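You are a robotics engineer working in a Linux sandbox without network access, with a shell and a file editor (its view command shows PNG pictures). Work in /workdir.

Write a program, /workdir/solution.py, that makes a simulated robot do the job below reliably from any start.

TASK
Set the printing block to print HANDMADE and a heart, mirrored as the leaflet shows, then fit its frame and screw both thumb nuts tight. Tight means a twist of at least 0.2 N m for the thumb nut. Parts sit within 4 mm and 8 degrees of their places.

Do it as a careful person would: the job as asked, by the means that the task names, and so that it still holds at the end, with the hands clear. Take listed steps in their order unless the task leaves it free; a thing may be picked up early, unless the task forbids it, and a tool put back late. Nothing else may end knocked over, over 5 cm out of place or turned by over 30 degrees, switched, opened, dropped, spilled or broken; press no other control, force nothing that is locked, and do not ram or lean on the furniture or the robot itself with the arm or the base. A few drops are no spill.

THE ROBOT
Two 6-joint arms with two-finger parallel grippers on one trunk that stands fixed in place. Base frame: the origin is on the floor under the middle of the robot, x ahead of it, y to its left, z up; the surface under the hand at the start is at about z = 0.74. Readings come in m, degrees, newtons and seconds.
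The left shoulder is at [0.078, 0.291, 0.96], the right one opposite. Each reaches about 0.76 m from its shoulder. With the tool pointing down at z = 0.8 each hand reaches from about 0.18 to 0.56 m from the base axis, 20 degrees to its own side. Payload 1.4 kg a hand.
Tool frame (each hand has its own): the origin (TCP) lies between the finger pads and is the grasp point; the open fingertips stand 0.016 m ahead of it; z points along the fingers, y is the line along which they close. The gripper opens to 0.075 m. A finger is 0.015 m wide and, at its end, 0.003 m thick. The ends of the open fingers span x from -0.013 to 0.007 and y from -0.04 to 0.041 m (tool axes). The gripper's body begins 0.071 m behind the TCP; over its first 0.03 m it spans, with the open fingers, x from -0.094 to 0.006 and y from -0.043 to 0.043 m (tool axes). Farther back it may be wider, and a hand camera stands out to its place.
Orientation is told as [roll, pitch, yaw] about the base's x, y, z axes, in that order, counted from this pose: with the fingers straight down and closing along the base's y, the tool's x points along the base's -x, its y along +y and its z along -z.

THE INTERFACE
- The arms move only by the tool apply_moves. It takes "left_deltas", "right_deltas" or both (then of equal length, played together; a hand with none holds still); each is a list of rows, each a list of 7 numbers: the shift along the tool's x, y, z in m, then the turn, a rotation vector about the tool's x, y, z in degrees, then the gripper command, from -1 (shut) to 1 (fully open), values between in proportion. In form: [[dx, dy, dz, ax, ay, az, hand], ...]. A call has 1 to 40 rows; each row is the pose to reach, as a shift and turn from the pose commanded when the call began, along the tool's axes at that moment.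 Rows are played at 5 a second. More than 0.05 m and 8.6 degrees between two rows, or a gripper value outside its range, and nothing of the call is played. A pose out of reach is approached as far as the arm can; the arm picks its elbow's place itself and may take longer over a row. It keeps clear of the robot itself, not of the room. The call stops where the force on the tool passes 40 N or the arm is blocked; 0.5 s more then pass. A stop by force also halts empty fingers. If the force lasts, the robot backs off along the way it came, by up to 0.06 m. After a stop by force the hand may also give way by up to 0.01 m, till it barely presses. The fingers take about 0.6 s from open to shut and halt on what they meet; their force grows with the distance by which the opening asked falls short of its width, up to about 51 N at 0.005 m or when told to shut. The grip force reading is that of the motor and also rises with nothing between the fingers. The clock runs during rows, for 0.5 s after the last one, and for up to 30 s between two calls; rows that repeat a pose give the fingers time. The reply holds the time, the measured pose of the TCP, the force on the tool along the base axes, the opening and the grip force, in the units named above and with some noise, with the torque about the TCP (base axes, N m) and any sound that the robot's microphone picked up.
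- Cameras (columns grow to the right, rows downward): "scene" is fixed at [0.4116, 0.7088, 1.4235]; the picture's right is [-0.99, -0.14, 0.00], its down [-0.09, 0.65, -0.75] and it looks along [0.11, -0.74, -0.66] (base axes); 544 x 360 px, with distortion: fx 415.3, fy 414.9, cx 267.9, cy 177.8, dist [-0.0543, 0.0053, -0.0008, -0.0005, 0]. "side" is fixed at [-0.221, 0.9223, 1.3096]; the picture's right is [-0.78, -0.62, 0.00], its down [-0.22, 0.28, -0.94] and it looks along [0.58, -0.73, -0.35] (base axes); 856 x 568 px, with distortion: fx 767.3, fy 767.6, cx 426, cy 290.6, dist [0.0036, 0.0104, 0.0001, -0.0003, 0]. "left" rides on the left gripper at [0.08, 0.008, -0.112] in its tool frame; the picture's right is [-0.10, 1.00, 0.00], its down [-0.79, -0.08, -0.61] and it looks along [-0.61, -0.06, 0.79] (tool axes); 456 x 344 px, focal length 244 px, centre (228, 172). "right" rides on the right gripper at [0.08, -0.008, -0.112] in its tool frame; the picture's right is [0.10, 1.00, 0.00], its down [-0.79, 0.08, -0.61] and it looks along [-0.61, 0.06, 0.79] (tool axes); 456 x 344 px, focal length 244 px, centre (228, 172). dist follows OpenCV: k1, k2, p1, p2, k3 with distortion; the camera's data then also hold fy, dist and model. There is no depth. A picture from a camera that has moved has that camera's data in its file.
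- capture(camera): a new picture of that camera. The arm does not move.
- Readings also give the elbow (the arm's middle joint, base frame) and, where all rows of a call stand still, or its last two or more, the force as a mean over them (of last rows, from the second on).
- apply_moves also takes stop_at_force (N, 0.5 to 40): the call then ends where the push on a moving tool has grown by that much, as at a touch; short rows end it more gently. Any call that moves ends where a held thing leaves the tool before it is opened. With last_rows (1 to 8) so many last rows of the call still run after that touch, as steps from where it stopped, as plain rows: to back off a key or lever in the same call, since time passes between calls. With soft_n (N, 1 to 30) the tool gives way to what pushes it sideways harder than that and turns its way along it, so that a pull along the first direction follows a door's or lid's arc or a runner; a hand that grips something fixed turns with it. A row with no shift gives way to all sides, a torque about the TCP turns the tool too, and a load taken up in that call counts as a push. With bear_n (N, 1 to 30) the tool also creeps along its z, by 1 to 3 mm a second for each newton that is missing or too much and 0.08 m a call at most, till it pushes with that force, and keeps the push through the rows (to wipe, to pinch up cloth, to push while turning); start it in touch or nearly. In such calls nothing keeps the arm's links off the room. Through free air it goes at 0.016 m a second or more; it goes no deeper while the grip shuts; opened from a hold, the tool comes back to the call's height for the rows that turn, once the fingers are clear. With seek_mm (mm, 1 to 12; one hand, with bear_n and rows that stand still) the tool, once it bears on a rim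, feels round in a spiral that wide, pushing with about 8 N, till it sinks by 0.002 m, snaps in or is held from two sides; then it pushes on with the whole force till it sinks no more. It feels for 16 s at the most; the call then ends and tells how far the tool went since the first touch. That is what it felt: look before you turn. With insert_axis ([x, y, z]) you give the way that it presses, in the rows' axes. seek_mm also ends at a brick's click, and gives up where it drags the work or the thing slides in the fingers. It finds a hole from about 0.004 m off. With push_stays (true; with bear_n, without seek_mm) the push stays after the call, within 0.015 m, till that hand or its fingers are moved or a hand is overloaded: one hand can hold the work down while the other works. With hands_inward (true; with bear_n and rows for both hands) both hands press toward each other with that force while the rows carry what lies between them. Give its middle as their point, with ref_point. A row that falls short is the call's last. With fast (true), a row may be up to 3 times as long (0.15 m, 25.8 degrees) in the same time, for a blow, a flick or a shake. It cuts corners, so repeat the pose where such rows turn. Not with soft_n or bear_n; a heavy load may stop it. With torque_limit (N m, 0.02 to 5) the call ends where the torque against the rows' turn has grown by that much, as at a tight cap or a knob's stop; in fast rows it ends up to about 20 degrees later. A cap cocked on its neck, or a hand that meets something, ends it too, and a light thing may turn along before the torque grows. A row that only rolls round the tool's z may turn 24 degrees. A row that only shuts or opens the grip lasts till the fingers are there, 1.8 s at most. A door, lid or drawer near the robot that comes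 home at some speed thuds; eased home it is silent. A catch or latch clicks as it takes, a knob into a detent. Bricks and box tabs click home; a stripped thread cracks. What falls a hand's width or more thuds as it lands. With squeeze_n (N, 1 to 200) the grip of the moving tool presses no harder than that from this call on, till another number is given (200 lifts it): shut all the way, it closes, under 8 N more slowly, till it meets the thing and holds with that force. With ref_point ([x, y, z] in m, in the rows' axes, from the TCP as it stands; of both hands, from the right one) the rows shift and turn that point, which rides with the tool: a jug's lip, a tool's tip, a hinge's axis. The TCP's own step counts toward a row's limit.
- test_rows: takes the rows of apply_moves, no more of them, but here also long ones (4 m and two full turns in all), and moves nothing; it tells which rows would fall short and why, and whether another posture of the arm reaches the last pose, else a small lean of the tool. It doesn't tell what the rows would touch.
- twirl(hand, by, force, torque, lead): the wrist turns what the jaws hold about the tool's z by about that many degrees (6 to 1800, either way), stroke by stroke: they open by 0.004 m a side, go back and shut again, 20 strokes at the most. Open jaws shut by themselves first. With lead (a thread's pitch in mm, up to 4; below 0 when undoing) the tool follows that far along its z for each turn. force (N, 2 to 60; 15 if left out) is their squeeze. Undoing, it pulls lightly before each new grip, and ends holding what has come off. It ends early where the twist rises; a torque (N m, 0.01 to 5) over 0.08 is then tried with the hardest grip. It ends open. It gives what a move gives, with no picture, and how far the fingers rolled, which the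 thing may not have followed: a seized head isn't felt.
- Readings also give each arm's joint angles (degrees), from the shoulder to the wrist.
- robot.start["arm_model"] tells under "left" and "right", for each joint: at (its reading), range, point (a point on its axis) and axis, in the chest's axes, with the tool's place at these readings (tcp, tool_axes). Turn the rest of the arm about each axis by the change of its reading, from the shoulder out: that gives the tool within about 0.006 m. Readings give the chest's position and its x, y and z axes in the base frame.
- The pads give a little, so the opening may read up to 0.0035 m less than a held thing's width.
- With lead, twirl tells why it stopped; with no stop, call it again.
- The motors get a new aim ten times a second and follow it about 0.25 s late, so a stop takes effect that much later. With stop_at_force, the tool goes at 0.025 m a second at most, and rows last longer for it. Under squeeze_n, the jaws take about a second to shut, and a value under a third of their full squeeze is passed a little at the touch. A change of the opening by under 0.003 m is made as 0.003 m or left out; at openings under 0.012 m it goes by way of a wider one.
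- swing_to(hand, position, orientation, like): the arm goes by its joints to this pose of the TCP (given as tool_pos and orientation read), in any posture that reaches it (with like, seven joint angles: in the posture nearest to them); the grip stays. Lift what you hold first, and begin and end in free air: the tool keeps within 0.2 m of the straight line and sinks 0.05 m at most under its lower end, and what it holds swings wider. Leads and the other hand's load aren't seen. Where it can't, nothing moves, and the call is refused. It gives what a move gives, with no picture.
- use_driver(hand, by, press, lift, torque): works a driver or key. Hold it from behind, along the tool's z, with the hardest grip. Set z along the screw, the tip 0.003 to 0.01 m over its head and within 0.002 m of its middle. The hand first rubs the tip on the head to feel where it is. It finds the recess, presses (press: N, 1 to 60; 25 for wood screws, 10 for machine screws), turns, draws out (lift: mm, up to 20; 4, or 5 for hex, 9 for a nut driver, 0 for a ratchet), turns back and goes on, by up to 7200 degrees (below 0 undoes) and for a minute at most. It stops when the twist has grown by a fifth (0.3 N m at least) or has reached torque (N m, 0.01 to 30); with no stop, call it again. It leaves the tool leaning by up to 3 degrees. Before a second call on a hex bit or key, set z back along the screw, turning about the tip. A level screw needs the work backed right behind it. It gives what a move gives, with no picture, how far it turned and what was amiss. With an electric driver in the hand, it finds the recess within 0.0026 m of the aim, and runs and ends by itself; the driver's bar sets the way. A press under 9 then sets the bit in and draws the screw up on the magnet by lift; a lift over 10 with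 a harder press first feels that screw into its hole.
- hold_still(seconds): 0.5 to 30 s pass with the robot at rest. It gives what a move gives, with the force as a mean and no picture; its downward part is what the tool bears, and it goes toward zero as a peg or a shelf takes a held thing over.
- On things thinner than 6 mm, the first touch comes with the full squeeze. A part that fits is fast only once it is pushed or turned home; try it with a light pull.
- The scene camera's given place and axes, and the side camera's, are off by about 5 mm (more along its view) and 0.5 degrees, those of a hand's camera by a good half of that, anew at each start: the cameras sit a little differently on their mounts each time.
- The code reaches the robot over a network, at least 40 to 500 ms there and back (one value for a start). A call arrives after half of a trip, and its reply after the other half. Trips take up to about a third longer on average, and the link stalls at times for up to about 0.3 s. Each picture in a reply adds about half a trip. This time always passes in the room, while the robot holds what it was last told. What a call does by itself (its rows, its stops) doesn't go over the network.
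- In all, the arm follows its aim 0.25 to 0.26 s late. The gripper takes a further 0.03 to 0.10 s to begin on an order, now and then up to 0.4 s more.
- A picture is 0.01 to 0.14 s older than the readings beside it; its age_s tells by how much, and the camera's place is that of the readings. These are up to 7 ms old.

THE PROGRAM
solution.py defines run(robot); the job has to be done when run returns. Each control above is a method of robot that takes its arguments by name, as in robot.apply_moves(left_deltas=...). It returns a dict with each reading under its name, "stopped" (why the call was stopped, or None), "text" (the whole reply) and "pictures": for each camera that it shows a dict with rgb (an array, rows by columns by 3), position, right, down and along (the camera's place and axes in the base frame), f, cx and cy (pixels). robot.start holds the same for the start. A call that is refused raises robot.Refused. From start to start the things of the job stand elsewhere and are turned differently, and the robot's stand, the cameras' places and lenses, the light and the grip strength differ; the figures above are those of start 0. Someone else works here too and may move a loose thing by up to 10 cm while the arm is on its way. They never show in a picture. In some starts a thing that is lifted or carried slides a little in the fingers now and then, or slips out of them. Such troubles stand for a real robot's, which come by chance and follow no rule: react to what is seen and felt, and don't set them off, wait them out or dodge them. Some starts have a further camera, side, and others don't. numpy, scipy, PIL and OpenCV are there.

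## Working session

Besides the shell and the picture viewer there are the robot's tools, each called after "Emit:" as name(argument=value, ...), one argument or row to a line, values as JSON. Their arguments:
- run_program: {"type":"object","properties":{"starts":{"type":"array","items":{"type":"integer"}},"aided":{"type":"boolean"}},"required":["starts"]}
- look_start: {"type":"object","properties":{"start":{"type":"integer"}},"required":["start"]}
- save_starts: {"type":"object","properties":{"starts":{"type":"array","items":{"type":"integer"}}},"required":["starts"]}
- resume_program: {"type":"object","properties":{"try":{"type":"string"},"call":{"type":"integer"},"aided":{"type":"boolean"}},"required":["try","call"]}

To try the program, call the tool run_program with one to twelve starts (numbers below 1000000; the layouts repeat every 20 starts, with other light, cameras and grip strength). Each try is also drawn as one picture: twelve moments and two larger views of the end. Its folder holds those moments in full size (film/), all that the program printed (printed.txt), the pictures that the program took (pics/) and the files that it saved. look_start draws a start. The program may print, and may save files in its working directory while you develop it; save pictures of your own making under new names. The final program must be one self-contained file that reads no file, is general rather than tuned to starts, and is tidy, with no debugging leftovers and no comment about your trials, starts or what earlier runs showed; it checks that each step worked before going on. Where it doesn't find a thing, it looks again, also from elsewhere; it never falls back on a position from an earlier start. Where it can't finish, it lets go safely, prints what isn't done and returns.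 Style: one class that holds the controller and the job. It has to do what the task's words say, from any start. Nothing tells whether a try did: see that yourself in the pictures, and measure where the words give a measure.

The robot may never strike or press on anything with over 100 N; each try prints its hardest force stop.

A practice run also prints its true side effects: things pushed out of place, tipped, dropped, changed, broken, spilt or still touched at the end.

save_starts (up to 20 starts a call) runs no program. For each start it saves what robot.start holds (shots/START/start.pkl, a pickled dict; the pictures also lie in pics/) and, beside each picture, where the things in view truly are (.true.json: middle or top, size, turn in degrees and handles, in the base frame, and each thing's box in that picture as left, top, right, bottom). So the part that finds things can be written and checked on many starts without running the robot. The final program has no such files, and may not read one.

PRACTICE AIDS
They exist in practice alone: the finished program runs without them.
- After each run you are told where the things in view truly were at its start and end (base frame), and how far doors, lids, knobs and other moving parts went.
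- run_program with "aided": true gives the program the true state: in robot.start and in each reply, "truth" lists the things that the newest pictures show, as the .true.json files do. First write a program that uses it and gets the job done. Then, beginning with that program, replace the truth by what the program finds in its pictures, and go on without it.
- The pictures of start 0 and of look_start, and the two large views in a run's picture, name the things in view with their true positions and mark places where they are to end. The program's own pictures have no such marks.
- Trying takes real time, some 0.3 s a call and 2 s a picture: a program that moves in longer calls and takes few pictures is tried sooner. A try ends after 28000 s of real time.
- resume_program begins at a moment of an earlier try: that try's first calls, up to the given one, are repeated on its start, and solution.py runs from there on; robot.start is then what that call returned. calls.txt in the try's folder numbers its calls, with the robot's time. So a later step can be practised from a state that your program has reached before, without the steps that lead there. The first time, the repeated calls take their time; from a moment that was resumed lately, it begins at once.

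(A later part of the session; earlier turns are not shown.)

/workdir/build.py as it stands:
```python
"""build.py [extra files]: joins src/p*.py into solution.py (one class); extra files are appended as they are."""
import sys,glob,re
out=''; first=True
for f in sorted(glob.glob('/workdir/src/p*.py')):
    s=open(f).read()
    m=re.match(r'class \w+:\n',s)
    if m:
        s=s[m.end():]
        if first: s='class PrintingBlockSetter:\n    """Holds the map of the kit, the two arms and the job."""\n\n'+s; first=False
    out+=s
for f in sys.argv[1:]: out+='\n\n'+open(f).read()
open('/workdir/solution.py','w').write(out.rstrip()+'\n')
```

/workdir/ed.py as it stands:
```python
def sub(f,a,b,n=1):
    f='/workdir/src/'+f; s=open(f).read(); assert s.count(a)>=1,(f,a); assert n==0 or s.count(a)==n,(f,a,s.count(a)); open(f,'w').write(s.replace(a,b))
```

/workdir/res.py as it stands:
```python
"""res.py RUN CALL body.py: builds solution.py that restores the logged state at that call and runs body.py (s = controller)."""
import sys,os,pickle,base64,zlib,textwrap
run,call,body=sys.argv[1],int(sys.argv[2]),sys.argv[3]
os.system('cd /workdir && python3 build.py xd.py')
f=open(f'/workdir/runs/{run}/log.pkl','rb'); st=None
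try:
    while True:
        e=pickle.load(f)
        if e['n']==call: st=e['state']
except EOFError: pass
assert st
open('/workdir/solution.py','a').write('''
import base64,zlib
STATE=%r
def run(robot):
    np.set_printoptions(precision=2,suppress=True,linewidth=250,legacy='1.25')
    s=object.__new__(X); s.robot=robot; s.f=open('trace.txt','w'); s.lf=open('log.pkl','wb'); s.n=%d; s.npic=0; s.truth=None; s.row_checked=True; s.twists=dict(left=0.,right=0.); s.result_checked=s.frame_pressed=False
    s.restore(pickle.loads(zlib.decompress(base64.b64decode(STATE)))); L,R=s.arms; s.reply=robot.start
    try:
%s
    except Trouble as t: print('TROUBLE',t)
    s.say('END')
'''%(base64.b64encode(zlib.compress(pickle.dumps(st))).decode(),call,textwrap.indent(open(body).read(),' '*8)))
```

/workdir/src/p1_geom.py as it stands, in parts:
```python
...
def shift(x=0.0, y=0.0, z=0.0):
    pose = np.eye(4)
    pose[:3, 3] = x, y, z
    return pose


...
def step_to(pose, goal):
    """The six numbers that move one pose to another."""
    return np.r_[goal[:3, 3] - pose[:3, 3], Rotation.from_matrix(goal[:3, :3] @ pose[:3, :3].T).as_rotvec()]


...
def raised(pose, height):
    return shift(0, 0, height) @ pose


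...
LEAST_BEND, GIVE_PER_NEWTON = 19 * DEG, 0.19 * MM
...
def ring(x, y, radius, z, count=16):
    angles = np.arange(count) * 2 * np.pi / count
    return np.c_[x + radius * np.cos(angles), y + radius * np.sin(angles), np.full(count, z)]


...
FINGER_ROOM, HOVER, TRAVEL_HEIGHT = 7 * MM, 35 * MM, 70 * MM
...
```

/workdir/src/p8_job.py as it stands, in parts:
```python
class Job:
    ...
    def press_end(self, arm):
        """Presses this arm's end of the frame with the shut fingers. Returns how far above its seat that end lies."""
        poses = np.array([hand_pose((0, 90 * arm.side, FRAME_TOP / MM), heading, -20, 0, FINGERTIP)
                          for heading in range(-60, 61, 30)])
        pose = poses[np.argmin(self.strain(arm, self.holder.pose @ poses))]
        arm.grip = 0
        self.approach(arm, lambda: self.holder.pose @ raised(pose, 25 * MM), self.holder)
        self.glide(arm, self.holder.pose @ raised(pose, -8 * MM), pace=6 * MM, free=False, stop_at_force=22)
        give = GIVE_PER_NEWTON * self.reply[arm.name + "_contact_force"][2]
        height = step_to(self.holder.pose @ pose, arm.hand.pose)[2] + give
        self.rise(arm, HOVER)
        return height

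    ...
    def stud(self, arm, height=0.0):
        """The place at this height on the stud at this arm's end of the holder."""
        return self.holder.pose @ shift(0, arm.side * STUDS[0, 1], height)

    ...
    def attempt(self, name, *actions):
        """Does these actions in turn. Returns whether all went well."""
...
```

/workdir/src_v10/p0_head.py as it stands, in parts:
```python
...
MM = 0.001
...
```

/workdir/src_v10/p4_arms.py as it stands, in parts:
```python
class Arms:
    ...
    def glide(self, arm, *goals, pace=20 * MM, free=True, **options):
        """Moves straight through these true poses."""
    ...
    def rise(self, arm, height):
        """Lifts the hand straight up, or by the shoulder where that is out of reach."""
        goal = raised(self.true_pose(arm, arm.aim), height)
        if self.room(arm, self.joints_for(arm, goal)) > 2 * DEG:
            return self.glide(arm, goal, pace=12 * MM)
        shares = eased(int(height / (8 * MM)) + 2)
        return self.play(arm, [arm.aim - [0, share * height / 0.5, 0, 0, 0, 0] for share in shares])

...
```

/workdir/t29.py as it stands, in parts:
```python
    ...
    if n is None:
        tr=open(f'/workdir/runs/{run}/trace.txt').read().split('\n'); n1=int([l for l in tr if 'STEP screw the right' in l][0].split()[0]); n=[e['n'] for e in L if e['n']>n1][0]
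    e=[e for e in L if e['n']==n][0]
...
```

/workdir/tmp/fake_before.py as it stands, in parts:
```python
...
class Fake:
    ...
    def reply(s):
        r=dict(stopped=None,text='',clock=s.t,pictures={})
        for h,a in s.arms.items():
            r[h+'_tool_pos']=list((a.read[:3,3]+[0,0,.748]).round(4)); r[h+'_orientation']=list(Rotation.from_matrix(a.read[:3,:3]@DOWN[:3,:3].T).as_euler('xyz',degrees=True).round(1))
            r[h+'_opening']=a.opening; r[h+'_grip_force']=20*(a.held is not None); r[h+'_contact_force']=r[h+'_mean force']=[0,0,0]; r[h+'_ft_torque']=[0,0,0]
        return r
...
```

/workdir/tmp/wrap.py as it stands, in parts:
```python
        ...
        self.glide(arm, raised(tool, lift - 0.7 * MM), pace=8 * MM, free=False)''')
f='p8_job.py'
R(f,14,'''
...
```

View /workdir/tmp/m321.png

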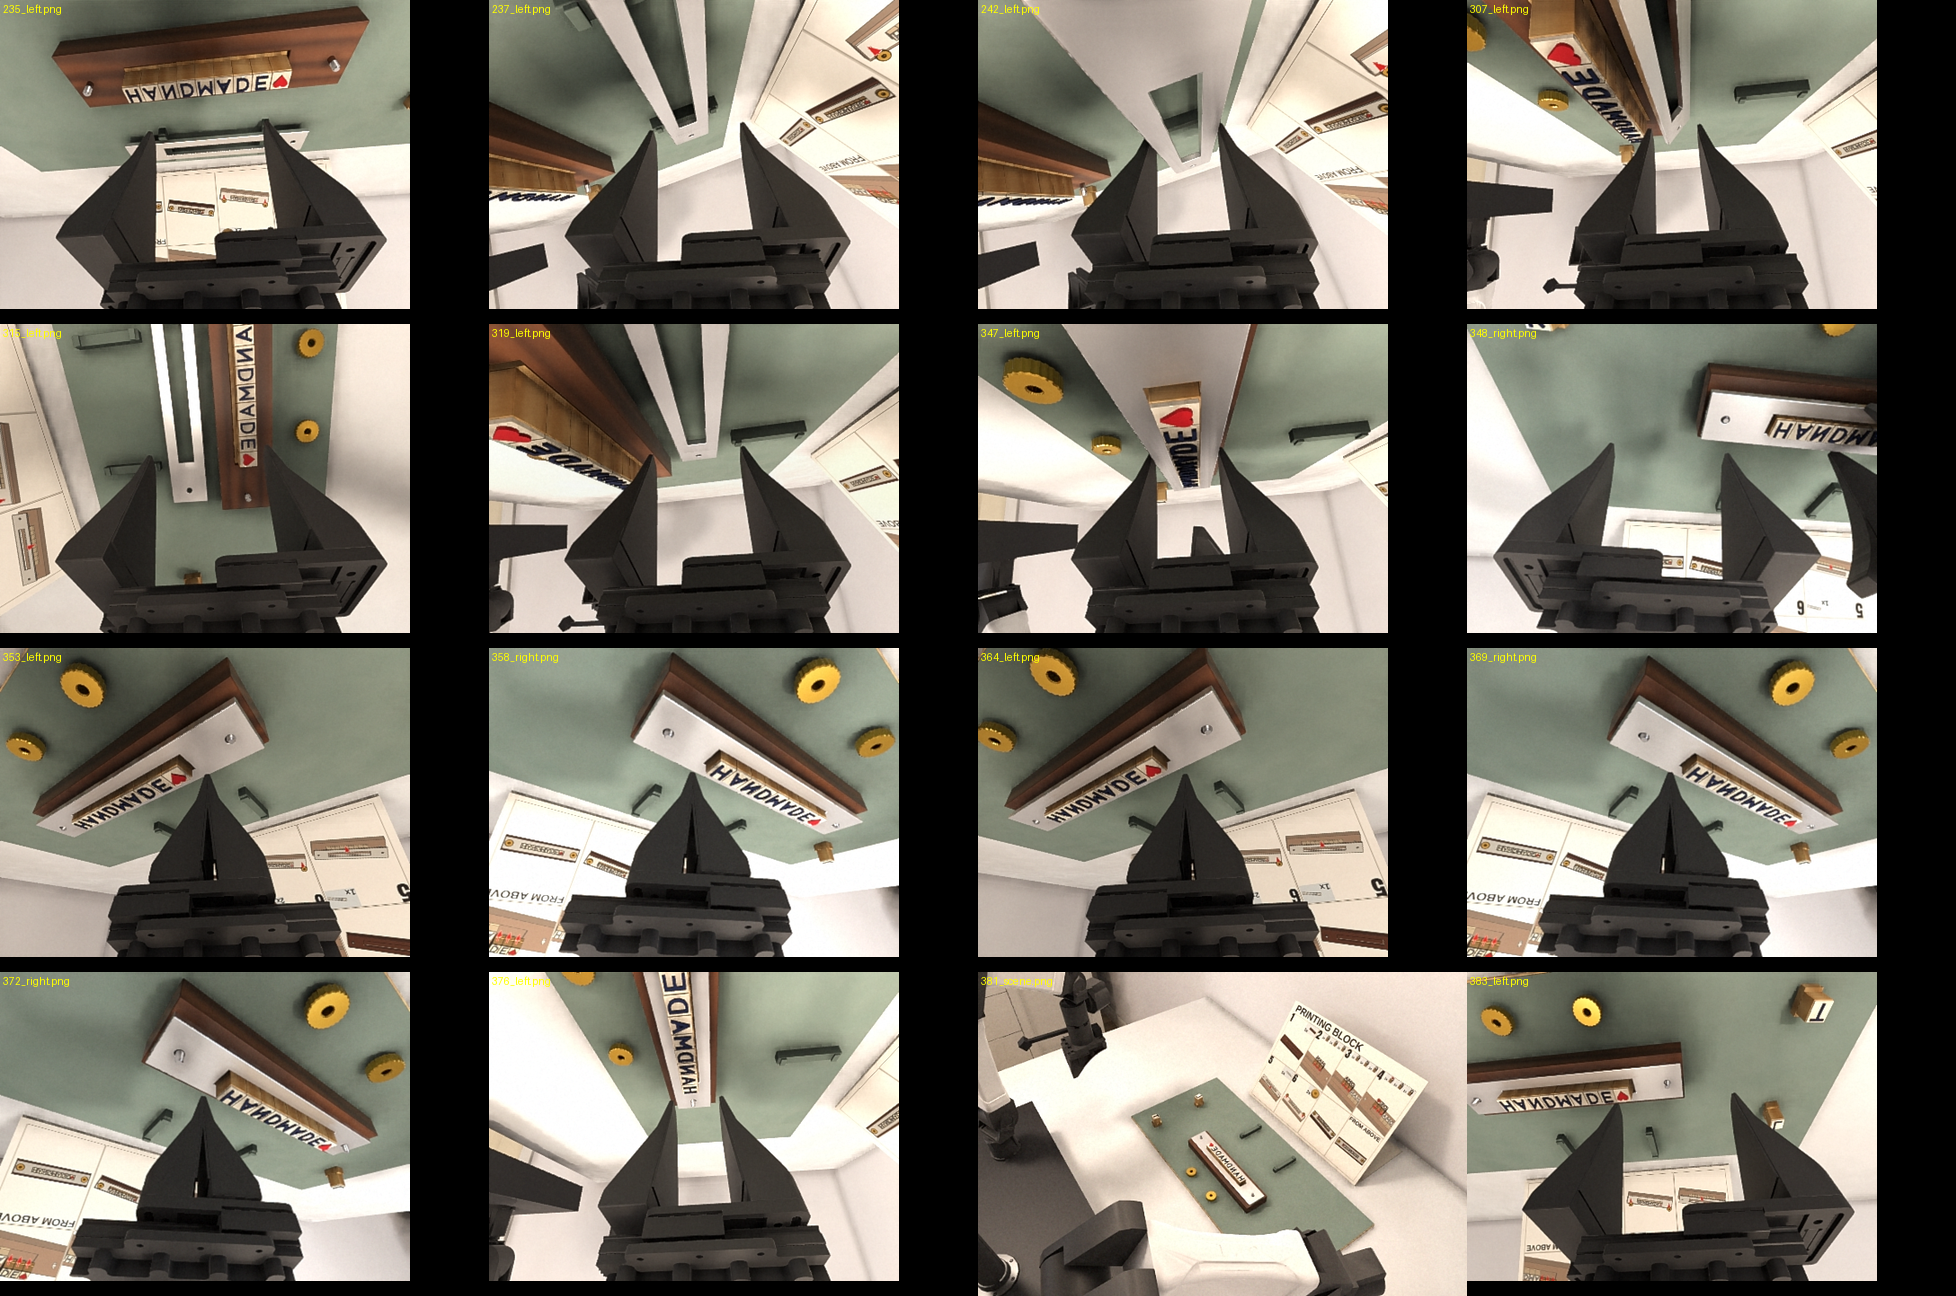

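```bash
cd /workdir && grep -H "PRESS" runs/0[34]*/trace.txt | cut -c1-150 | awk '{print $1,$3,$4}' | sed 's/runs\///;s/\/trace.txt//' | tr '\n' ';' | cut -c1-4000
```

```text
031_start40:240 left -4.3;031_start40:245 right -3.2;031_start40:250 left -4.2;031_start40:255 right -3.4;031_start41:243 left -3.7;031_start41:248 right -3.9;031_start41:253 left -3.8;031_start41:258 right -3.8;031_start42:221 left -4.0;031_start42:226 right -4.8;031_start42:231 left -3.9;031_start42:236 right -4.5;031_start43:229 left -3.7;031_start43:234 right -4.3;031_start43:239 left -4.3;031_start43:244 right -5.1;031_start44:212 left -4.1;031_start44:217 right -4.3;031_start44:222 left -4.2;031_start44:227 right -4.2;031_start46:239 left -3.7;031_start46:244 right -3.0;031_start46:249 left -3.4;031_start46:254 right -3.6;031_start47:262 left -3.7;031_start47:267 right -3.8;031_start47:272 left -3.7;031_start47:277 right -3.8;031_start48:260 left -4.0;031_start48:265 right -4.0;031_start48:270 left -3.6;031_start48:275 right -3.7;031_start49:256 left -3.3;031_start49:261 right -3.2;031_start49:266 left -3.8;031_start49:271 right -4.0;031_start53:224 left -4.4;031_start53:229 right -2.2;031_start53:234 left -4.3;031_start53:239 right -2.6;031_start57:221 left -4.1;031_start57:226 right -4.1;031_start57:231 left -4.2;031_start57:236 right -4.5;033_start43:228 left -0.2;033_start43:233 right -0.5;033_start45:234 left 0.4;033_start45:239 right -0.2;033_start52:227 left 0.7;033_start52:232 right 0.7;033_start58:251 left 0.3;033_start58:256 right 0.0;034_start100:236 left 0.3;034_start100:241 right 0.1;034_start101:258 left -0.1;034_start101:263 right 0.4;034_start102:244 left -0.6;034_start102:249 right -0.1;034_start103:256 left 5.5;034_start103:261 right 5.7;034_start103:266 left 4.7;034_start103:271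 right 0.4;034_start103:277 left -0.1;034_start103:282 right 0.3;034_start104:232 left 0.2;034_start104:237 right -1.0;034_start105:241 left 6.0;034_start105:246 right 5.4;034_start105:251 left 5.7;034_start105:256 right 5.3;034_start105:298 left 0.3;034_start105:303 right 0.1;034_start106:231 left 0.4;034_start106:236 right -0.2;034_start107:267 left 0.4;034_start107:272 right -0.1;034_start108:273 left 0.4;034_start108:278 right -0.6;034_start109:266 left 1.0;034_start109:271 right 0.6;034_start110:242 left -0.8;034_start110:247 right 0.2;034_start111:234 left 1.2;034_start111:239 right -1.1;035_start100:270 left 0.2;035_start100:275 right 0.2;035_start107:256 left -0.1;035_start107:261 right -0.3;035_start108:287 left 0.2;035_start108:292 right -0.5;035_start111:234 left 1.2;035_start111:239 right -1.2;035_start112:252 left 0.1;035_start112:257 right 0.9;035_start113:242 left 0.1;035_start113:247 right -0.1;035_start114:247 left 0.8;035_start114:252 right -0.7;035_start115:274 left 0.4;035_start115:279 right 0.2;035_start116:278 left -0.1;035_start116:283 right -0.1;035_start117:251 left 6.0;035_start117:256 right 4.8;035_start117:261 left 6.0;035_start117:266 right 4.9;035_start117:301 left 0.8;035_start117:306 right -0.6;035_start118:270 left -0.4;035_start118:275 right -0.1;041_start1006:254 left -0.0;041_start1006:259 right 0.6;041_start1015:248 left -0.0;041_start1015:253 right 0.2;041_start1018:244 left 0.2;041_start1018:249 right -0.5;041_start1029:258 left 0.2;041_start1029:263 right -0.1;041_start1033:240 left 0.2;041_start1033:245 right -0.2;041_start1034:240 left 0.0;041_start1034:245 right 0.7;041_start1043:260 left -0.5;041_start1043:265 right 0.3;041_start1044:239 left 0.5;041_start1044:244 right -0.3;041_start1050:266 left 6.6;041_start1050:271 right 6.3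;041_start1050:276 left 0.6;041_start1050:281 right 1.2;041_start1057:216 left 0.1;041_start1057:221 right -0.2;041_start1061:227 left -0.5;041_start1061:232 right -0.2;041_start119:249 left 0.3;041_start119:254 right -0.3;043_start205:278 left 0.5;043_start205:283 right 0.2;043_start206:239 left -0.2;043_start206:244 right -0.4;044_start206:236 left -6.5;044_start206:241 right -7.1;044_start206:246 left -6.6;044_start206:251 right -6.9;045_start206:417 left 0.1;045_start206:422 right -0.5;046_start119:505 left -3.2;046_start119:510 right -6.0;046_start119:515 l
```

```bash
cd /workdir && grep -h "PRESS" runs/034_start10[35]/trace.txt runs/035_start117/trace.txt runs/041_start1050/trace.txt | cut -c1-150; for r in runs/041*; do echo == $r; awk '/PLAN frame/{f=1} /STEP press/{f=0} f&&/look.* l /' $r/trace.txt | grep -o "held', [0-9]*, [0-9.]*, array([^)]*)" | sed "s/held', //;s/array//" | tr '\n' ' ' | cut -c1-420; echo; done
```

```text
256 PRESS left 5.5 
261 PRESS right 5.7 
266 PRESS left 4.7 
271 PRESS right 0.4 
277 PRESS left -0.1 
282 PRESS right 0.3 
241 PRESS left 6.0 
246 PRESS right 5.4 
251 PRESS left 5.7 
256 PRESS right 5.3 
298 PRESS left 0.3 
303 PRESS right 0.1 
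251 PRESS left 6.0 
256 PRESS right 4.8 
261 PRESS left 6.0 
266 PRESS right 4.9 
301 PRESS left 0.8 
306 PRESS right -0.6 
266 PRESS left 6.6 
271 PRESS right 6.3 
276 PRESS left 0.6 
281 PRESS right 1.2 
== runs/041_start1006
61, 0.91, ([-0.4,  0.1, -0.4,  0.5,  0.2, -0.2]) 59, 0.67, ([ 0.2, -0.1, -0.2,  0.1,  0. ,  0. ]) 58, 0.65, ([ 0.5,  0.1,  0. ,  0.1, -0.1, -0.1]) 42, 0.68, ([-0.3,  0.2, -0.1, -0. , -0.2,  0. ]) 58, 0.62, ([-0.2, -0.2,  0.2,  0.1, -0.1, -0.2]) 38, 0.78, ([-0.2, -0.7,  0.1,  0. , -0.1, -0.1]) 

== runs/041_start1015
59, 0.96, ([ 0.4,  0. ,  0.1, -0. ,  0. ,  0.1]) 53, 0.62, ([ 0.1, -0. , -0.1, -0.1,  0.1,  0.1]) 55, 0.57, ([ 0. , -0.1, -0.2,  0.1, -0.1, -0.1]) 49, 0.59, ([-0.5, -0.2, -0.1, -0. ,  0. , -0. ]) 49, 0.61, ([-0.5, -0.5, -0.1, -0.1, -0.2,  0. ]) 30, 0.78, ([-0.7, -0.8,  0.2, -0.1, -0.1, -0.1]) 

== runs/041_start1018
61, 0.83, ([0.1, 0.3, 0.1, 0.1, 0. , 0.2]) 58, 0.51, ([ 0. ,  0. ,  0. ,  0.1,  0. , -0.1]) 56, 0.63, ([ 0.9,  0.8,  0.9,  0.2,  0.1, -0.1]) 43, 0.46, ([ 0.2,  0.1,  0.1,  0. ,  0.1, -0.1]) 52, 0.45, ([-0.1, -0.3, -0.1,  0.2,  0. , -0.1]) 37, 0.69, ([-0.2, -0.1,  0.2,  0. , -0.1,  0. ]) 

== runs/041_start1029
61, 0.84, ([ 0. ,  0.1, -0. ,  0.2, -0.2,  0. ]) 53, 0.64, ([ 0.2, -0.1, -0.1, -0. ,  0.1,  0.1]) 57, 0.65, ([ 0.4,  0. , -0.1, -0. , -0.3,  0. ]) 55, 0.68, ([ 0.6,  0.1,  0. , -0. , -0.1, -0. ]) 56, 0.69, ([-0.2, -0.4,  0.4, -0. , -0.1,  0. ]) 52, 0.63, ([ 0.2, -0.2, -0.2, -0.1,  0.8,  0. ]) 55, 0.62, ([-0.3, -1.1,  0.1, -0. ,  0. , -0. ]) 60, 0.65, ([-0.8, -0.7, -0.2, -0.2, -0.2, -0. ]) 52, 0.7, ([-0.9, -1. , -0.1,

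== runs/041_start1033
61, 0.69, ([0.4, 0.1, 1.1, 0.2, 0. , 0.1]) 56, 0.66, ([ 0.1, -0.1, -0. ,  0.1,  0.1,  0.1]) 56, 0.61, ([ 0.6,  0.3,  0.1, -0. ,  0.1,  0.1]) 60, 0.67, ([ 0.6, -0. , -0.1, -0. ,  0.1,  0.1]) 58, 0.7, ([-0.5, -1.2,  0.2,  0. ,  0. ,  0.1]) 57, 0.64, ([ 0.3,  0.1, -0.1,  0.2, -0. ,  0. ]) 40, 0.79, ([-0.1,  0.1,  0.1, -0. , -0.1, -0.1]) 53, 0.5, ([ 0.2, -0.1, -0. , -0.1, -0. ,  0.1]) 37, 0.86, ([-0.1,  0.1,  0.1,  0. , 

== runs/041_start1034
61, 0.97, ([ 0. ,  0. ,  0.5,  0.2,  0. , -0. ]) 60, 0.48, ([-0.1, -0.1, -0.1, -0.1, -0. ,  0.1]) 58, 0.63, ([-0.2, -0.1, -0.2, -0.3, -0.1,  0. ]) 54, 0.78, ([-0.6, -0.4, -0.1,  0.2,  0.5, -0.1]) 58, 0.68, ([-0.8, -0.7,  0.1,  0. , -0.1, -0.1]) 41, 0.64, ([-0.4, -0.4, -0. , -0. , -0.3, -0.1]) 

== runs/041_start1043
61, 0.83, ([-0.1,  0.2, -0.1, -0. ,  0. ,  0. ]) 58, 0.62, ([ 0.3, -0.1, -0.1,  0.2,  0.1, -0. ]) 56, 0.55, ([ 0.4,  0.3, -0.2,  0.1, -0.2, -0.1]) 57, 0.5, ([ 0.2,  0.3,  0.1,  0.1, -0.3, -0.1]) 55, 0.62, ([-0.5, -0. ,  0.2, -0.1, -0.2, -0.1]) 58, 0.67, ([-0.2, -0.5,  0.1,  0. , -0.2, -0.2]) 55, 0.64, ([-0.4,  0.2,  0.1, -0.2,  0.5,  0. ]) 60, 0.47, ([-0.2, -0.2, -0.1, -0.1, -0.2, -0.1]) 61, 0.47, ([-0.3, -0.9,  0.5,

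== runs/041_start1044
61, 0.77, ([-0.2,  0. ,  0.7, -0.1,  0.1,  0.2]) 59, 0.38, ([ 0.3, -0. , -0.1, -0. ,  0.1, -0. ]) 58, 0.54, ([ 0.1,  0.2, -0.3,  0. , -0.1,  0. ]) 57, 0.52, ([-0.3,  0. , -0.2, -0. , -0. ,  0.1]) 44, 0.47, ([-0.3,  0. , -0.2,  0.1, -0.1, -0.1]) 56, 0.47, ([-0.4, -0.1, -0.1, -0.1, -0.1,  0. ]) 43, 0.66, ([-0.5, -0.4, -0.1,  0. , -0.1, -0.1]) 

== runs/041_start1050
60, 0.68, ([ 0.2,  0.4,  0.7, -0.8,  0.3,  0.5]) 55, 0.51, ([ 0.4, -0.1, -0.1, -0. , -0.4,  0.3]) 57, 0.55, ([ 1.7,  0.8,  0.6, -0.7,  0.2,  0.3]) 55, 0.68, ([ 0.7, -0. ,  0.7, -0.3, -0. ,  0.3]) 57, 0.66, ([ 0.6, -0.1,  0. , -0.3,  0.1,  0.2]) 64, 0.58, ([-0.3, -0.2,  0.1, -0.3,  0.7,  0.1]) 45, 0.55, ([-0.9, -1. ,  0.3, -0.1, -0. ,  0.1]) 45, 0.53, ([-0.3, -0.6, -0.2, -0. , -0.1,  0. ]) 53, 0.6, ([-0.6, -0.9, -0.1,

== runs/041_start1057
60, 0.83, ([-0.3, -0.1,  0.8,  0. ,  0. ,  0.1]) 53, 0.88, ([ 0. , -0.1, -0.1,  0. ,  0. , -0. ]) 56, 0.87, ([ 0.6,  0.3,  0. ,  0. , -0.1,  0.1]) 47, 1.0, ([ 0.1, -0.1,  0.1,  0. , -0.1, -0.1]) 53, 0.86, ([-0.4, -0.3,  0.4, -0.1, -0. ,  0. ]) 29, 1.0, ([ 0.2, -0.3, -0.4,  0.1, -0.1, -0.2]) 

== runs/041_start1061
61, 0.87, ([-0.4,  0. , -0.4, -0.1,  0.1,  0.2]) 57, 0.64, ([ 0.2, -0. , -0.2,  0. , -0. , -0. ]) 56, 0.56, ([ 0.3, -0. , -0.3, -0.1, -0.2,  0. ]) 43, 0.88, ([-0.1,  0. ,  0.1,  0. , -0.2, -0.1]) 55, 0.51, ([-0.2,  0.1, -0.1,  0.2, -0.1, -0.1]) 38, 0.98, ([-0.5, -0.2,  0.5,  0.1, -0.1, -0.1]) 

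== runs/041_start119
60, 0.7, ([-0.8, -0.1,  0.6, -0.1,  0.2,  0.1]) 56, 0.5, ([ 0.1, -0. , -0.2,  0. , -0. , -0. ]) 56, 0.52, ([ 0.2,  0.2, -0.3, -0.2, -0.2,  0.1]) 49, 0.61, ([-0.3, -0. , -0.3,  0.1, -0.1, -0.1]) 56, 0.53, ([-0.1,  0. , -0.1,  0. , -0.1, -0.1]) 34, 0.76, ([-0.2,  0.1,  0. , -0. ,  0. , -0.1]) 
```

```bash
cd /workdir && grep -n -E "STEP (fit|press)" runs/034_start10[35]/trace.txt runs/035_start117/trace.txt runs/041_start1050/trace.txt; awk '/STEP press/{f=1} /STEP set the left/{f=0} f' runs/035_start117/trace.txt | head -30 | cut -c1-220; awk '/PLAN frame/{f=1} /STEP press/{f=0} f' runs/041_start1050/trace.txt | cut -c1-200
```

```text
runs/034_start103/trace.txt:215:188 STEP fit the frame t463 wall 663
runs/034_start103/trace.txt:294:251 STEP press the frame down t558 wall 888
runs/034_start103/trace.txt:321:272 STEP fit the frame t624 wall 955
runs/034_start103/trace.txt:322:272 STEP press the frame down t624 wall 955
runs/034_start105/trace.txt:235:204 STEP fit the frame t453 wall 660
runs/034_start105/trace.txt:276:236 STEP press the frame down t497 wall 741
runs/034_start105/trace.txt:303:257 STEP fit the frame t558 wall 810
runs/034_start105/trace.txt:349:293 STEP press the frame down t606 wall 902
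runs/035_start117/trace.txt:225:196 STEP fit the frame t466 wall 572
runs/035_start117/trace.txt:289:246 STEP press the frame down t534 wall 693
runs/035_start117/trace.txt:316:267 STEP fit the frame t596 wall 749
runs/035_start117/trace.txt:352:296 STEP press the frame down t643 wall 810
runs/041_start1050/trace.txt:249:218 STEP fit the frame t551 wall 628
runs/041_start1050/trace.txt:303:261 STEP press the frame down t624 wall 778
246 STEP press the frame down t534 wall 693
247   move r 23 t539 miss [ 0.4  0.8 -0.1  0.3  0.5  0. ] open 75.0 F [ 5.  0. -0.] Tz -0.05  
248   move l 21 t544 miss [ 0.1 -1.   1.9  0.1 -0.2 -0.1] open 0.0 F [-1. -0.  3.] Tz -0.08  
249 look 79 l True 214 0.7 inn [-0.5 -0.3  0.3 -0.2 -0.  -0.1] 0.1s  [('frame', None, 78, 0.2, False)]
250   move l 10 t547 miss [0. 0. 0. 0. 0. 0.] open 0.0 F [-2. -0.  7.] Tz 0.0 stopped in row 10 (left hand): the force on the tool changed by as much as was asked; the commanded pose now lies on the row's line, as far al
251   move l 6 t548 miss [-0.8  2.3 -3.2  0.3  0.1  0.4] open 0.0 F [ 1. -0. -3.] Tz -0.04  
251 PRESS left 6.0 
252   move l 20 t553 miss [-0.8  1.  -0.7  0.1  0.  -0.1] open 0.0 F [ 5.  1. -0.] Tz 0.08  
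253   move r 28 t560 miss [ 4.9 -3.2 -2.  -0.6 -0.4 -0.6] open 0.0 F [-0. -0.  2.] Tz 0.06  
254 look 80 r True 223 0.69 inn [ 0.4 -0.1  0.3  0.  -0.   0.1] 0.1s  [('frame', None, 82, 0.3, False)]
255   move r 10 t562 miss [ 0.7 -4.6  8.4 -0.8  0.1 -0.4] open 0.0 F [-2. -2. 23.] Tz 0.01  
256   move r 6 t564 miss [ 1.8 -4.  -2.9 -0.7 -0.  -0.4] open 0.0 F [ 1.  1. -2.] Tz 0.01  
256 PRESS right 4.8 
257   move r 28 t571 miss [ 0.9  1.1 -1.6  0.5  0.3  0.4] open 0.0 F [ 4. -1. -0.] Tz -0.04  
258   move l 21 t575 miss [ 1.3 -2.7 -0.1 -0.5 -0.  -0. ] open 0.0 F [-0.  0.  2.] Tz -0.05  
259 look 81 l True 205 0.71 inn [ 0.2  0.2  0.   0.1 -0.1 -0.1] 0.1s  [('frame', None, 75, 0.23, False)]
260   move l 10 t578 miss [0. 0. 0. 0. 0. 0.] open 0.0 F [ 2. -1.  7.] Tz 0.0 stopped in row 9 (left hand): the force on the tool changed by as much as was asked; the commanded pose now lies on the row's line, as far alo
261   move l 6 t580 miss [ 0.3 -1.4 -3.5 -0.6 -0.1  0.1] open 0.0 F [ 2.  0. -3.] Tz -0.03  
261 PRESS left 6.0 
262   move l 20 t585 miss [-0.5 -1.2 -1.3  0.1 -0.1  0.3] open 0.0 F [5. 1. 1.] Tz 0.04  
263   move r 28 t591 miss [ 4.6 -2.6 -4.5 -0.5 -0.2 -0.5] open 0.0 F [-6. -5.  1.] Tz 0.04  
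264 look 82 r True 222 0.7 inn [ 0.2 -0.   0.1 -0.  -0.   0. ] 0.1s  [('frame', None, 81, 0.3, False)]
265   move r 10 t594 miss [0. 0. 0. 0. 0. 0.] open 0.0 F [-3. -2.  5.] Tz 0.0 stopped in row 10 (right hand): the force on the tool changed by as much as was asked; the commanded pose now lies on the row's line, as far a
266   move r 6 t596 miss [-1.1 -0.  -4.6 -0.2  0.3 -0. ] open 0.0 F [ 0.  0. -4.] Tz -0.01  
266 PRESS right 4.9 
267 look 83 r True 226 0.7 inn [ 0.2 -0.8 -0.3 -0.1  0.1 -0.1] 0.4s  [('frame', None, 76, 0.22, False)]
267 TROUBLE the frame does not lie flat on the holder
267 STEP fit the frame t596 wall 749
267 PLAN frame None left psi -87 slant 40 tilt 0 cost 0.40 None 0.5s
268   move r 27 t604 miss [-0.4 -0.4  1.   0.3 -0.1  0.3] open 0.0 F [5. 0. 0.] Tz -0.03  
218 PLAN frame None left psi -92 slant 41 tilt 8 cost 0.53 None 0.2s
219   move l 28 t558 miss [ 1.2  0.3 -0.  -0.1 -0.5 -0. ] open 57.9 F [-11.   2.  -0.] Tz 0.11  
220 look 56 l True 140 0.99 inn [-0.5 -0.2  0.2  0.   0.1  0.1] 0.3s  
221   move l 6 t561 miss [ 0.8  0.2  1.5 -0.1 -0.1  0.1] open 57.9 F [-1. -1.  3.] Tz 0.07  
222   move l 2 t562 miss [-0.8 -0.6 -0.5 -0.2  0.1 -0. ] open 57.9 F [ 5. -1.  3.] Tz 0.0  
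223   move l 2 t564 miss [ 1.3 -1.2 -0.4 -0.3 -0.1 -0.2] open 43.5 F [ 3. -1. -1.] Tz 0.05  
224   move l 6 t566 miss [-2.1  0.3 -3.2 -0.1  0.6 -0.2] open 43.5 F [ 6. -0. -4.] Tz 0.07  
225 look 57 l True 136 0.86 inn [-0.1  0.2 -1.2  0.  -0.   0. ] 0.4s ('held', 60, 0.68, array([ 0.2,  0.4,  0.7, -0.8,  0.3,  0.5])) 
226   move l 24 t573 miss [-1.4  1.6 -3.3  0.7  0.3  0.3] open 43.5 F [-4.  1.  0.] Tz -0.01  
227   move r 24 t578 miss [-0.5 -1.  -0.9 -0.1  0.2 -0.1] open 74.6 F [-8. -6. -1.] Tz 0.04  
228 look 58 l True 116 0.8 inn [-0.2  0.1 -0.1  0.   0.   0. ] 0.4s ('held', 55, 0.51, array([ 0.4, -0.1, -0.1, -0. , -0.4,  0.3])) [('frame', None, 55, 0.51, False)]
229 look 59 r True 143 0.85 inn [-0.6  0.5 -0.5  0.1 -0.1 -0. ] 0.4s  [('nut', None, 4, 0.0, False)]
229 WATCH [-1.4  0.3 60.6  0.7  0.2  0.3] -> [-3.  -1.9 61.8  0.4 -0.3 -0. ] 52 0.96 
230   move l 4 t582 miss [-0.1  1.9  0.4  0.5 -0.1  0.3] open 43.5 F [-0. -0.  1.] Tz 0.04  
231   move l 3 t584 miss [ 0.2  0.3 -0.2  0.4 -0.2  0.2] open 43.5 F [0. 0. 2.] Tz -0.03  
232 look 60 l True 114 0.8 inn [ 0.5  0.6  0.2 -0.  -0.1  0.1] 0.5s ('held', 57, 0.55, array([ 1.7,  0.8,  0.6, -0.7,  0.2,  0.3])) [('frame', None, 57, 0.55, False)]
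233 look 61 r True 142 0.87 inn [ 0.2  0.2 -0.  -0.   0.1 -0.1] 1.2s  [('holder', None, 48, 0.58, False)]
233 WATCH [-0.2 -0.9 48.2  0.4 -0.2  0.2] -> [ 1.   0.2 47.9  0.4 -1.3  0.5] 63 0.98 
234   move l 3 t588 miss [ 1.7 -0.8  1.2 -0.3 -0.3 -0.2] open 43.5 F [-3. -0.  0.] Tz 0.07  
235   move l 3 t589 miss [-0.8 -0.6  0.7 -0.3  0.1 -0.4] open 43.5 F [-4.  2.  1.] Tz 0.04  
236 look 62 l True 110 0.83 inn [-0.4 -0.3 -0.   0.1  0.2 -0. ] 0.4s ('held', 55, 0.68, array([ 0.7, -0. ,  0.7, -0.3, -0. ,  0.3])) 
237 look 63 r True 138 0.88 inn [-0.   0.3  0.  -0.   0.1 -0. ] 0.4s  
237 WATCH [-1.3 -2.  49.2 -0.3  0.1 -0.4] -> [-1.8 -2.1 48.6 -0.3 -0.4 -0.4] 60 0.99 
238   move l 3 t593 miss [-0.2 -1.1  1.3 -0.1 -0.1 -0.4] open 43.5 F [0. 0. 1.] Tz 0.0  
239   move l 3 t594 miss [-1.7 -1.2 -0.2 -0.1  0.3 -0.1] open 43.5 F [ 1. -0.  1.] Tz -0.04  
240   move l 3 t596 miss [ 0.5 -1.2  0.2 -0.2  0.3 -0.1] open 43.5 F [-1. -0.  1.] Tz -0.02  
241 look 64 l True 113 0.83 inn [ 0.1 -0.2 -0.1 -0.  -0.1 -0. ] 0.4s ('held', 57, 0.66, array([ 0.6, -0.1,  0. , -0.3,  0.1,  0.2])) 
242 look 65 r True 139 0.84 inn [-0.1  0.2  0.1 -0.   0.   0. ] 1.2s  [('holder', None, 47, 0.51, False)]
242 WATCH [ 0.  -2.5 48.6 -0.1  0.3 -0.1] -> [ 0.3 -2.4 48.2 -0.  -0.2 -0.1] 61 0.98 
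243   move l 6 t600 miss [-0.1 -1.1  0.4 -0.5  0.2 -0.1] open 43.5 F [-1.  1.  1.] Tz 0.0  
244 look 66 l True 117 0.84 inn [ 0.   0.6  0.3 -0.  -0.1  0. ] 0.4s ('held', 64, 0.58, array([-0.3, -0.2,  0.1, -0.3,  0.7,  0.1])) [('frame', None, 64, 0.58, False)]
245 look 67 r True 138 0.86 inn [-0.1  0.1 -0.1  0.  -0.1 -0. ] 1.1s  [('holder', None, 47, 0.53, False), ('nut', None, 4, 0.5, False)]
245 WATCH [-0.5 -2.4 39.4 -0.5  0.2 -0.1] -> [ 0.2 -1.4 39.6  0.2 -0.3  0.1] 59 1.0 
246   move l 3 t604 miss [ 1.2  0.  -0.3  0.2 -0.1  0.3] open 43.5 F [-3.  0.  1.] Tz 0.09  
247 look 68 l True 100 0.79 inn [-0.2 -0.6 -0.   0.1  0.1 -0. ] 0.4s ('held', 45, 0.55, array([-0.9, -1. ,  0.3, -0.1, -0. ,  0.1])) [('frame', None, 45, 0.55, False)]
248 look 69 r True 146 0.84 inn [ 0.1  0.  -0.  -0.   0.  -0. ] 1.2s  [('holder', None, 47, 0.49, False), ('nut', None, 4, 0.5, False)]
248 WATCH [ 1.2  0.1 41.1  0.2 -0.1  0.2] -> [ 0.6 -1.  41.   0.4 -0.2  0.2] 67 0.95 
249   move l 3 t608 miss [ 0.8  0.8 -0.5  0.1 -0.1  0.3] open 43.5 F [-0. -1.  0.] Tz 0.05  
250 look 70 l True 98 0.79 inn [-0.1 -0.2  0.   0.  -0.   0. ] 0.4s ('held', 45, 0.53, array([-0.3, -0.6, -0.2, -0. , -0.1,  0. ])) [('frame', None, 45, 0.53, False)]
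251 look 71 r True 145 0.86 inn [-0.1  0.2  0.  -0.   0.1 -0. ] 0.3s  
251 WATCH [ 0.8  0.8 40.9  0.1 -0.1  0.3] -> [ 0.9  1.  40.7  0.1 -0.3  0.4] 65 0.95 
252   move l 3 t612 miss [ 1.   0.6  0.8 -0.1 -0.   0.2] open 43.5 F [-4. -1.  0.] Tz 0.08  
253   move l 3 t613 miss [ 0.2  1.3 -0.8 -0.   0.3  0.1] open 43.5 F [-2.  0.  2.] Tz 0.07  
254   move l 3 t615 miss [ 0.1 -0.1  0.1 -0.   0.1 -0. ] open 43.5 F [0. 1. 1.] Tz 0.06  
255 look 72 l True 108 0.8 inn [ 0.7  0.4 -0.2 -0.1 -0.2  0. ] 0.4s ('held', 53, 0.6, array([-0.6, -0.9, -0.1, -0. , -0.1,  0.1])) 
256 look 73 r True 138 0.86 inn [-0.1  0.  -0.  -0.   0.  -0. ] 0.3s  
256 WATCH [ 0.  -0.1 41.5 -0.   0.1 -0. ] -> [ 1.2  0.8 41.5 -0.1 -0.1  0.1] 59 0.96 
257   move l 6 t619 miss [ 0.1 -0.7  0.2 -0.2 -0.5 -0.1] open 43.5 F [1. 2. 3.] Tz -0.05  
258 look 74 l True 92 0.85 inn [0.  0.5 0.5 0.1 0.1 0. ] 0.2s ('held', 36, 0.85, array([-0.7, -1.2,  0.1,  0.1, -0.1, -0.1])) 
259 look 75 r True 132 0.88 inn [-0.   0.1  0.2 -0.  -0.   0. ] 0.4s  
259 WATCH [ 0.1 -0.7 32.1 -0.2 -0.4 -0.1] -> [-0.4 -0.3 32.7 -0.1 -0.3 -0.1] 53 0.99 
260   move l 2 t622 miss [ 1.8 -2.8  0.7 -0.4 -0.9 -0.3] open 57.4 F [2. 2. 4.] Tz -0.06  
261   move l 6 t624 miss [-0.4 -3.   1.8 -0.4 -0.7 -0.3] open 57.4 F [-0. -0. -3.] Tz 0.05  
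```

```bash
cd /workdir && python3 - <<'E'
from ed import sub
sub('p8_job.py','''        """Presses this arm's end of the frame with the shut fingers. Returns how far above its seat that end lies."""
''','''        """Presses this arm's end of the frame with the shut fingers, and stirs it if it hangs on the stud.
        Returns how far above its seat that end lies."""
''')
sub('p8_job.py','''        self.glide(arm, self.holder.pose @ raised(pose, -8 * MM), pace=6 * MM, free=False, stop_at_force=22)
        give = GIVE_PER_NEWTON * self.reply[arm.name + "_contact_force"][2]
        height = step_to(self.holder.pose @ pose, arm.hand.pose)[2] + give
        self.rise(arm, HOVER)
''','''        for radius in 3, 5, None:
            self.glide(arm, self.holder.pose @ raised(pose, -8 * MM), pace=6 * MM, free=False, stop_at_force=22)
            give = GIVE_PER_NEWTON * self.reply[arm.name + "_contact_force"][2]
            height = step_to(self.holder.pose @ pose, arm.hand.pose)[2] + give
            if height < 3 * MM or not radius:
                break
            way = np.tile(ring(0, 0, radius, height / MM - 6, 8), (2, 1)) * MM
            self.glide(arm, *[self.holder.pose @ shift(*point) @ pose for point in way], pace=6 * MM, free=False)
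        self.rise(arm, HOVER)
''')
E
cat > tmp/b.py <<'E'
s.attempt('press',s.free_hands,s.press_frame)
print(s.frame_pressed)
E
python3 res.py 035_start117 246 tmp/b.py
```

```text
(no output)
```

Emit:
resume_program(
  try="035_start117",
  call=246,
  aided=true,
)

```text
start 117: the program ran to its end; ended at 620 s after 28 calls; force stops 0; side effects: none; picture: runs/049_start117/film.png
truly, at the start (base frame, m): type holder middle [0.469, 0.061, 0.768], turned -87.0 degrees; letter h block middle [0.558, -0.119, 0.766], turned -81.0 degrees; letter a block middle [0.467, 0.307, 0.766], turned -85.0 degrees; letter n block middle [0.54, 0.25, 0.766], turned -90.0 degrees; letter d block middle [0.4, 0.243, 0.766], turned -83.0 degrees; letter m block middle [0.489, -0.123, 0.766], turned -91.0 degrees; letter a block middle [0.492, -0.183, 0.766], turned -84.0 degrees; letter d block middle [0.561, -0.179, 0.766], turned 90.0 degrees; letter e block middle [0.419, -0.126, 0.766], turned 96.0 degrees; heart block middle [0.47, 0.247, 0.766], turned 93.0 degrees; locking frame middle [0.604, 0.068, 0.763], turned -87.0 degrees; thumb nut middle [0.394, 0.102, 0.754], turned -87.0 degrees; thumb nut middle [0.399, 0.014, 0.754], turned -87.0 degrees; letter t block middle [0.397, 0.303, 0.766], turned -93.0 degrees; letter l block middle [0.537, 0.31, 0.766], turned -82.0 degrees; printing project board middle [0.514, 0.064, 0.751], turned -87.0 degrees
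truly, at the end (base frame, m): type holder middle [0.469, 0.061, 0.768], turned -87.0 degrees; letter h block middle [0.473, -0.003, 0.778], turned -87.0 degrees; letter a block middle [0.472, 0.013, 0.778], turned -87.0 degrees; letter n block middle [0.471, 0.028, 0.778], turned -87.0 degrees; letter d block middle [0.471, 0.044, 0.778], turned -87.0 degrees; letter m block middle [0.47, 0.06, 0.778], turned -87.0 degrees; letter a block middle [0.469, 0.076, 0.778], turned -87.0 degrees; letter d block middle [0.468, 0.092, 0.778], turned -87.0 degrees; letter e block middle [0.468, 0.107, 0.778], turned -87.0 degrees; heart block middle [0.467, 0.123, 0.778], turned -87.0 degrees; locking frame middle [0.47, 0.061, 0.775], turned -87.0 degrees; thumb nut middle [0.394, 0.102, 0.754], turned -87.0 degrees; thumb nut middle [0.399, 0.014, 0.754], turned -87.0 degrees; printing project board middle [0.515, 0.064, 0.751], turned -87.0 degrees; letter k block middle [0.422, -0.186, 0.766], turned -87.0 degrees; letter t block middle [0.397, 0.303, 0.766], turned -93.0 degrees
True
```

```bash
cd /workdir && cat runs/049_start117/trace.txt | cut -c1-170; python3 res.py 034_start105 236 tmp/b.py
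```

```text
246 STEP press t534 wall 597
247   move r 23 t539 miss [-1.1  1.1 -0.   0.3  0.4  0.1] open 75.0 F [ 4. -1.  1.] Tz -0.03  
248   move l 21 t544 miss [-0.1 -1.1  1.9  0.1 -0.2 -0.1] open 0.0 F [-0.  0.  2.] Tz -0.1  
249 look 1 l True 214 0.69 inn [-0.3 -0.3  0.3 -0.2  0.  -0. ] 0.1s  [('frame', None, 78, 0.2, False)]
250   move l 10 t547 miss [0. 0. 0. 0. 0. 0.] open 0.0 F [-2.  1.  6.] Tz -0.01 stopped in row 10 (left hand): the force on the tool changed by as much as was asked; the 
251   move l 18 t551 miss [-1.7  1.9  3.3  0.2  0.3  0.2] open 0.0 F [-7.  1. 16.] Tz 0.06  
252   move l 4 t552 miss [-0.4  0.3  8.  -0.4  0.2  0.2] open 0.0 F [-5.  1. 28.] Tz 0.06  
253   move l 19 t557 miss [-3.2  1.7  3.6  0.3  0.8  0.1] open 0.0 F [-6.  2. 17.] Tz 0.02  
254   move l 4 t558 miss [-0.3 -0.1  7.6 -0.2  0.2  0.2] open 0.0 F [-5.  2. 30.] Tz 0.02  
255   move l 6 t560 miss [-1.2  0.2 -2.6 -0.2  0.4  0.2] open 0.0 F [ 0. -1. -4.] Tz 0.05  
255 PRESS left 5.2 ('true', array([-0.04, -1.  , 33.  ]), 0, -87.0)
256   move l 21 t565 miss [-2.2  0.9 -0.4  0.3  0.2 -0.1] open 0.0 F [ 1.  1. -0.] Tz 0.03  
257   move r 28 t571 miss [ 4.  -4.3 -3.6 -0.7 -0.2 -0.6] open 0.0 F [-3. -3.  2.] Tz 0.07  
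258 look 2 r True 223 0.69 inn [ 0.4 -0.3  0.1  0.  -0.1 -0. ] 0.4s  [('frame', None, 83, 0.29, False), ('nut', None, 17, 0.59, False)]
259   move r 10 t575 miss [0. 0. 0. 0. 0. 0.] open 0.0 F [-2. -2.  6.] Tz 0.01 stopped in row 10 (right hand): the force on the tool changed by as much as was asked; the 
260   move r 18 t579 miss [-0.4 -1.4  3.  -0.7 -0.2  0.1] open 0.0 F [-7. -5. 13.] Tz -0.02  
261   move r 3 t580 miss [ 1.3 -2.9  7.8 -0.9 -0.4  0. ] open 0.0 F [-5. -5. 23.] Tz 0.08  
262   move r 18 t584 miss [-3.   2.9 -0.7  0.4  0.5  0.3] open 0.0 F [-8. -4.  9.] Tz -0.07  
263   move r 3 t586 miss [-0.6  0.2  3.7 -0.1  0.   0.1] open 0.0 F [-1. -1. 18.] Tz 0.09  
264   move r 6 t588 miss [-0.8  0.  -4.  -0.3  0.3 -0.1] open 0.0 F [ 5.  3. -2.] Tz -0.02  
264 PRESS right -0.8 ('true', array([ 0.96, -1.04, 33.  ]), 0, -88.0)
265   move r 28 t594 miss [ 0.5  0.9 -0.8  0.1 -0.2  0.3] open 0.0 F [ 5. -1.  1.] Tz -0.06  
266   move l 21 t599 miss [ 3.5 -1.8  0.6 -0.7 -0.5  0.5] open 0.0 F [-2.  1.  2.] Tz -0.03  
267 look 3 l True 215 0.82 inn [ 0.   0.6  0.1  0.  -0.  -0. ] 0.1s  
268   move l 10 t602 miss [-0.6  0.3  5.6 -0.2  0.5  0.5] open 0.0 F [-6.  2. 16.] Tz -0.03  
269   move l 6 t604 miss [ 1.8 -0.1 -0.  -0.4  0.   0.5] open 0.0 F [ 1. -0. -3.] Tz -0.03  
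269 PRESS left 0.6 ('true', array([ 1.  , -0.04, 27.  ]), 0, -87.0)
270   move l 21 t608 miss [ 1.4  1.4  2.   0.5 -0.1 -0.1] open 0.0 F [ 5. -0.  0.] Tz 0.03  
271   move r 28 t615 miss [ 0.5 -0.8 -1.8 -0.4 -0.1 -0.2] open 0.0 F [-7. -5.  1.] Tz 0.06  
272 look 4 r True 235 0.77 inn [-0.1 -0.1 -0.2  0.   0.1  0.1] 0.3s  [('nut', None, 18, 0.58, False)]
273   move r 10 t618 miss [-2.4 -1.7  4.2 -0.6  0.4 -0.1] open 0.0 F [ 1.  0. 15.] Tz 0.05  
274   move r 6 t620 miss [ 0.6 -0.9 -2.4 -0.2 -0.  -0.2] open 0.0 F [ 0.  0. -4.] Tz 0.01  
274 PRESS right -0.9 ('true', array([ 1.  , -0.04, 27.  ]), 0, -87.0)
274 END
```

Emit:
resume_program(
  try="034_start105",
  call=236,
  aided=true,
)

```text
start 105: the program ran to its end; ended at 604 s after 37 calls; force stops 0; side effects: none; picture: runs/050_start105/film.png
truly, at the start (base frame, m): type holder middle [0.473, 0.053, 0.768], turned -87.0 degrees; letter h block middle [0.562, -0.128, 0.766], turned -81.0 degrees; letter a block middle [0.471, 0.299, 0.766], turned -85.0 degrees; letter n block middle [0.544, 0.242, 0.766], turned -90.0 degrees; letter d block middle [0.404, 0.235, 0.766], turned -83.0 degrees; letter m block middle [0.492, -0.131, 0.766], turned -91.0 degrees; letter a block middle [0.495, -0.191, 0.766], turned -84.0 degrees; letter d block middle [0.565, -0.187, 0.766], turned 90.0 degrees; letter e block middle [0.423, -0.134, 0.766], turned 96.0 degrees; heart block middle [0.474, 0.239, 0.766], turned 93.0 degrees; locking frame middle [0.608, 0.06, 0.763], turned -87.0 degrees; thumb nut middle [0.398, 0.094, 0.754], turned -87.0 degrees; thumb nut middle [0.403, 0.006, 0.754], turned -87.0 degrees; letter t block middle [0.402, 0.295, 0.766], turned -93.0 degrees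; letter l block middle [0.541, 0.302, 0.766], turned -82.0 degrees; printing project board middle [0.518, 0.056, 0.751], turned -87.0 degrees
truly, at the end (base frame, m): type holder middle [0.474, 0.053, 0.768], turned -87.0 degrees; letter h block middle [0.478, -0.011, 0.778], turned -87.0 degrees; letter a block middle [0.477, 0.004, 0.778], turned -87.0 degrees; letter n block middle [0.476, 0.02, 0.778], turned -87.0 degrees; letter d block middle [0.475, 0.036, 0.778], turned -87.0 degrees; letter m block middle [0.475, 0.052, 0.778], turned -87.0 degrees; letter a block middle [0.474, 0.068, 0.778], turned -87.0 degrees; letter d block middle [0.473, 0.083, 0.778], turned -87.0 degrees; letter e block middle [0.472, 0.099, 0.778], turned -87.0 degrees; heart block middle [0.472, 0.115, 0.778], turned -87.0 degrees; locking frame middle [0.474, 0.053, 0.775], turned -87.0 degrees; thumb nut middle [0.398, 0.094, 0.754], turned -87.0 degrees; thumb nut middle [0.403, 0.006, 0.754], turned -87.0 degrees; printing project board middle [0.519, 0.055, 0.751], turned -87.0 degrees; letter k block middle [0.425, -0.194, 0.766], turned -87.0 degrees; letter t block middle [0.402, 0.295, 0.766], turned -93.0 degrees
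An attempt to press failed: the frame does not lie flat on the holder.
False
```

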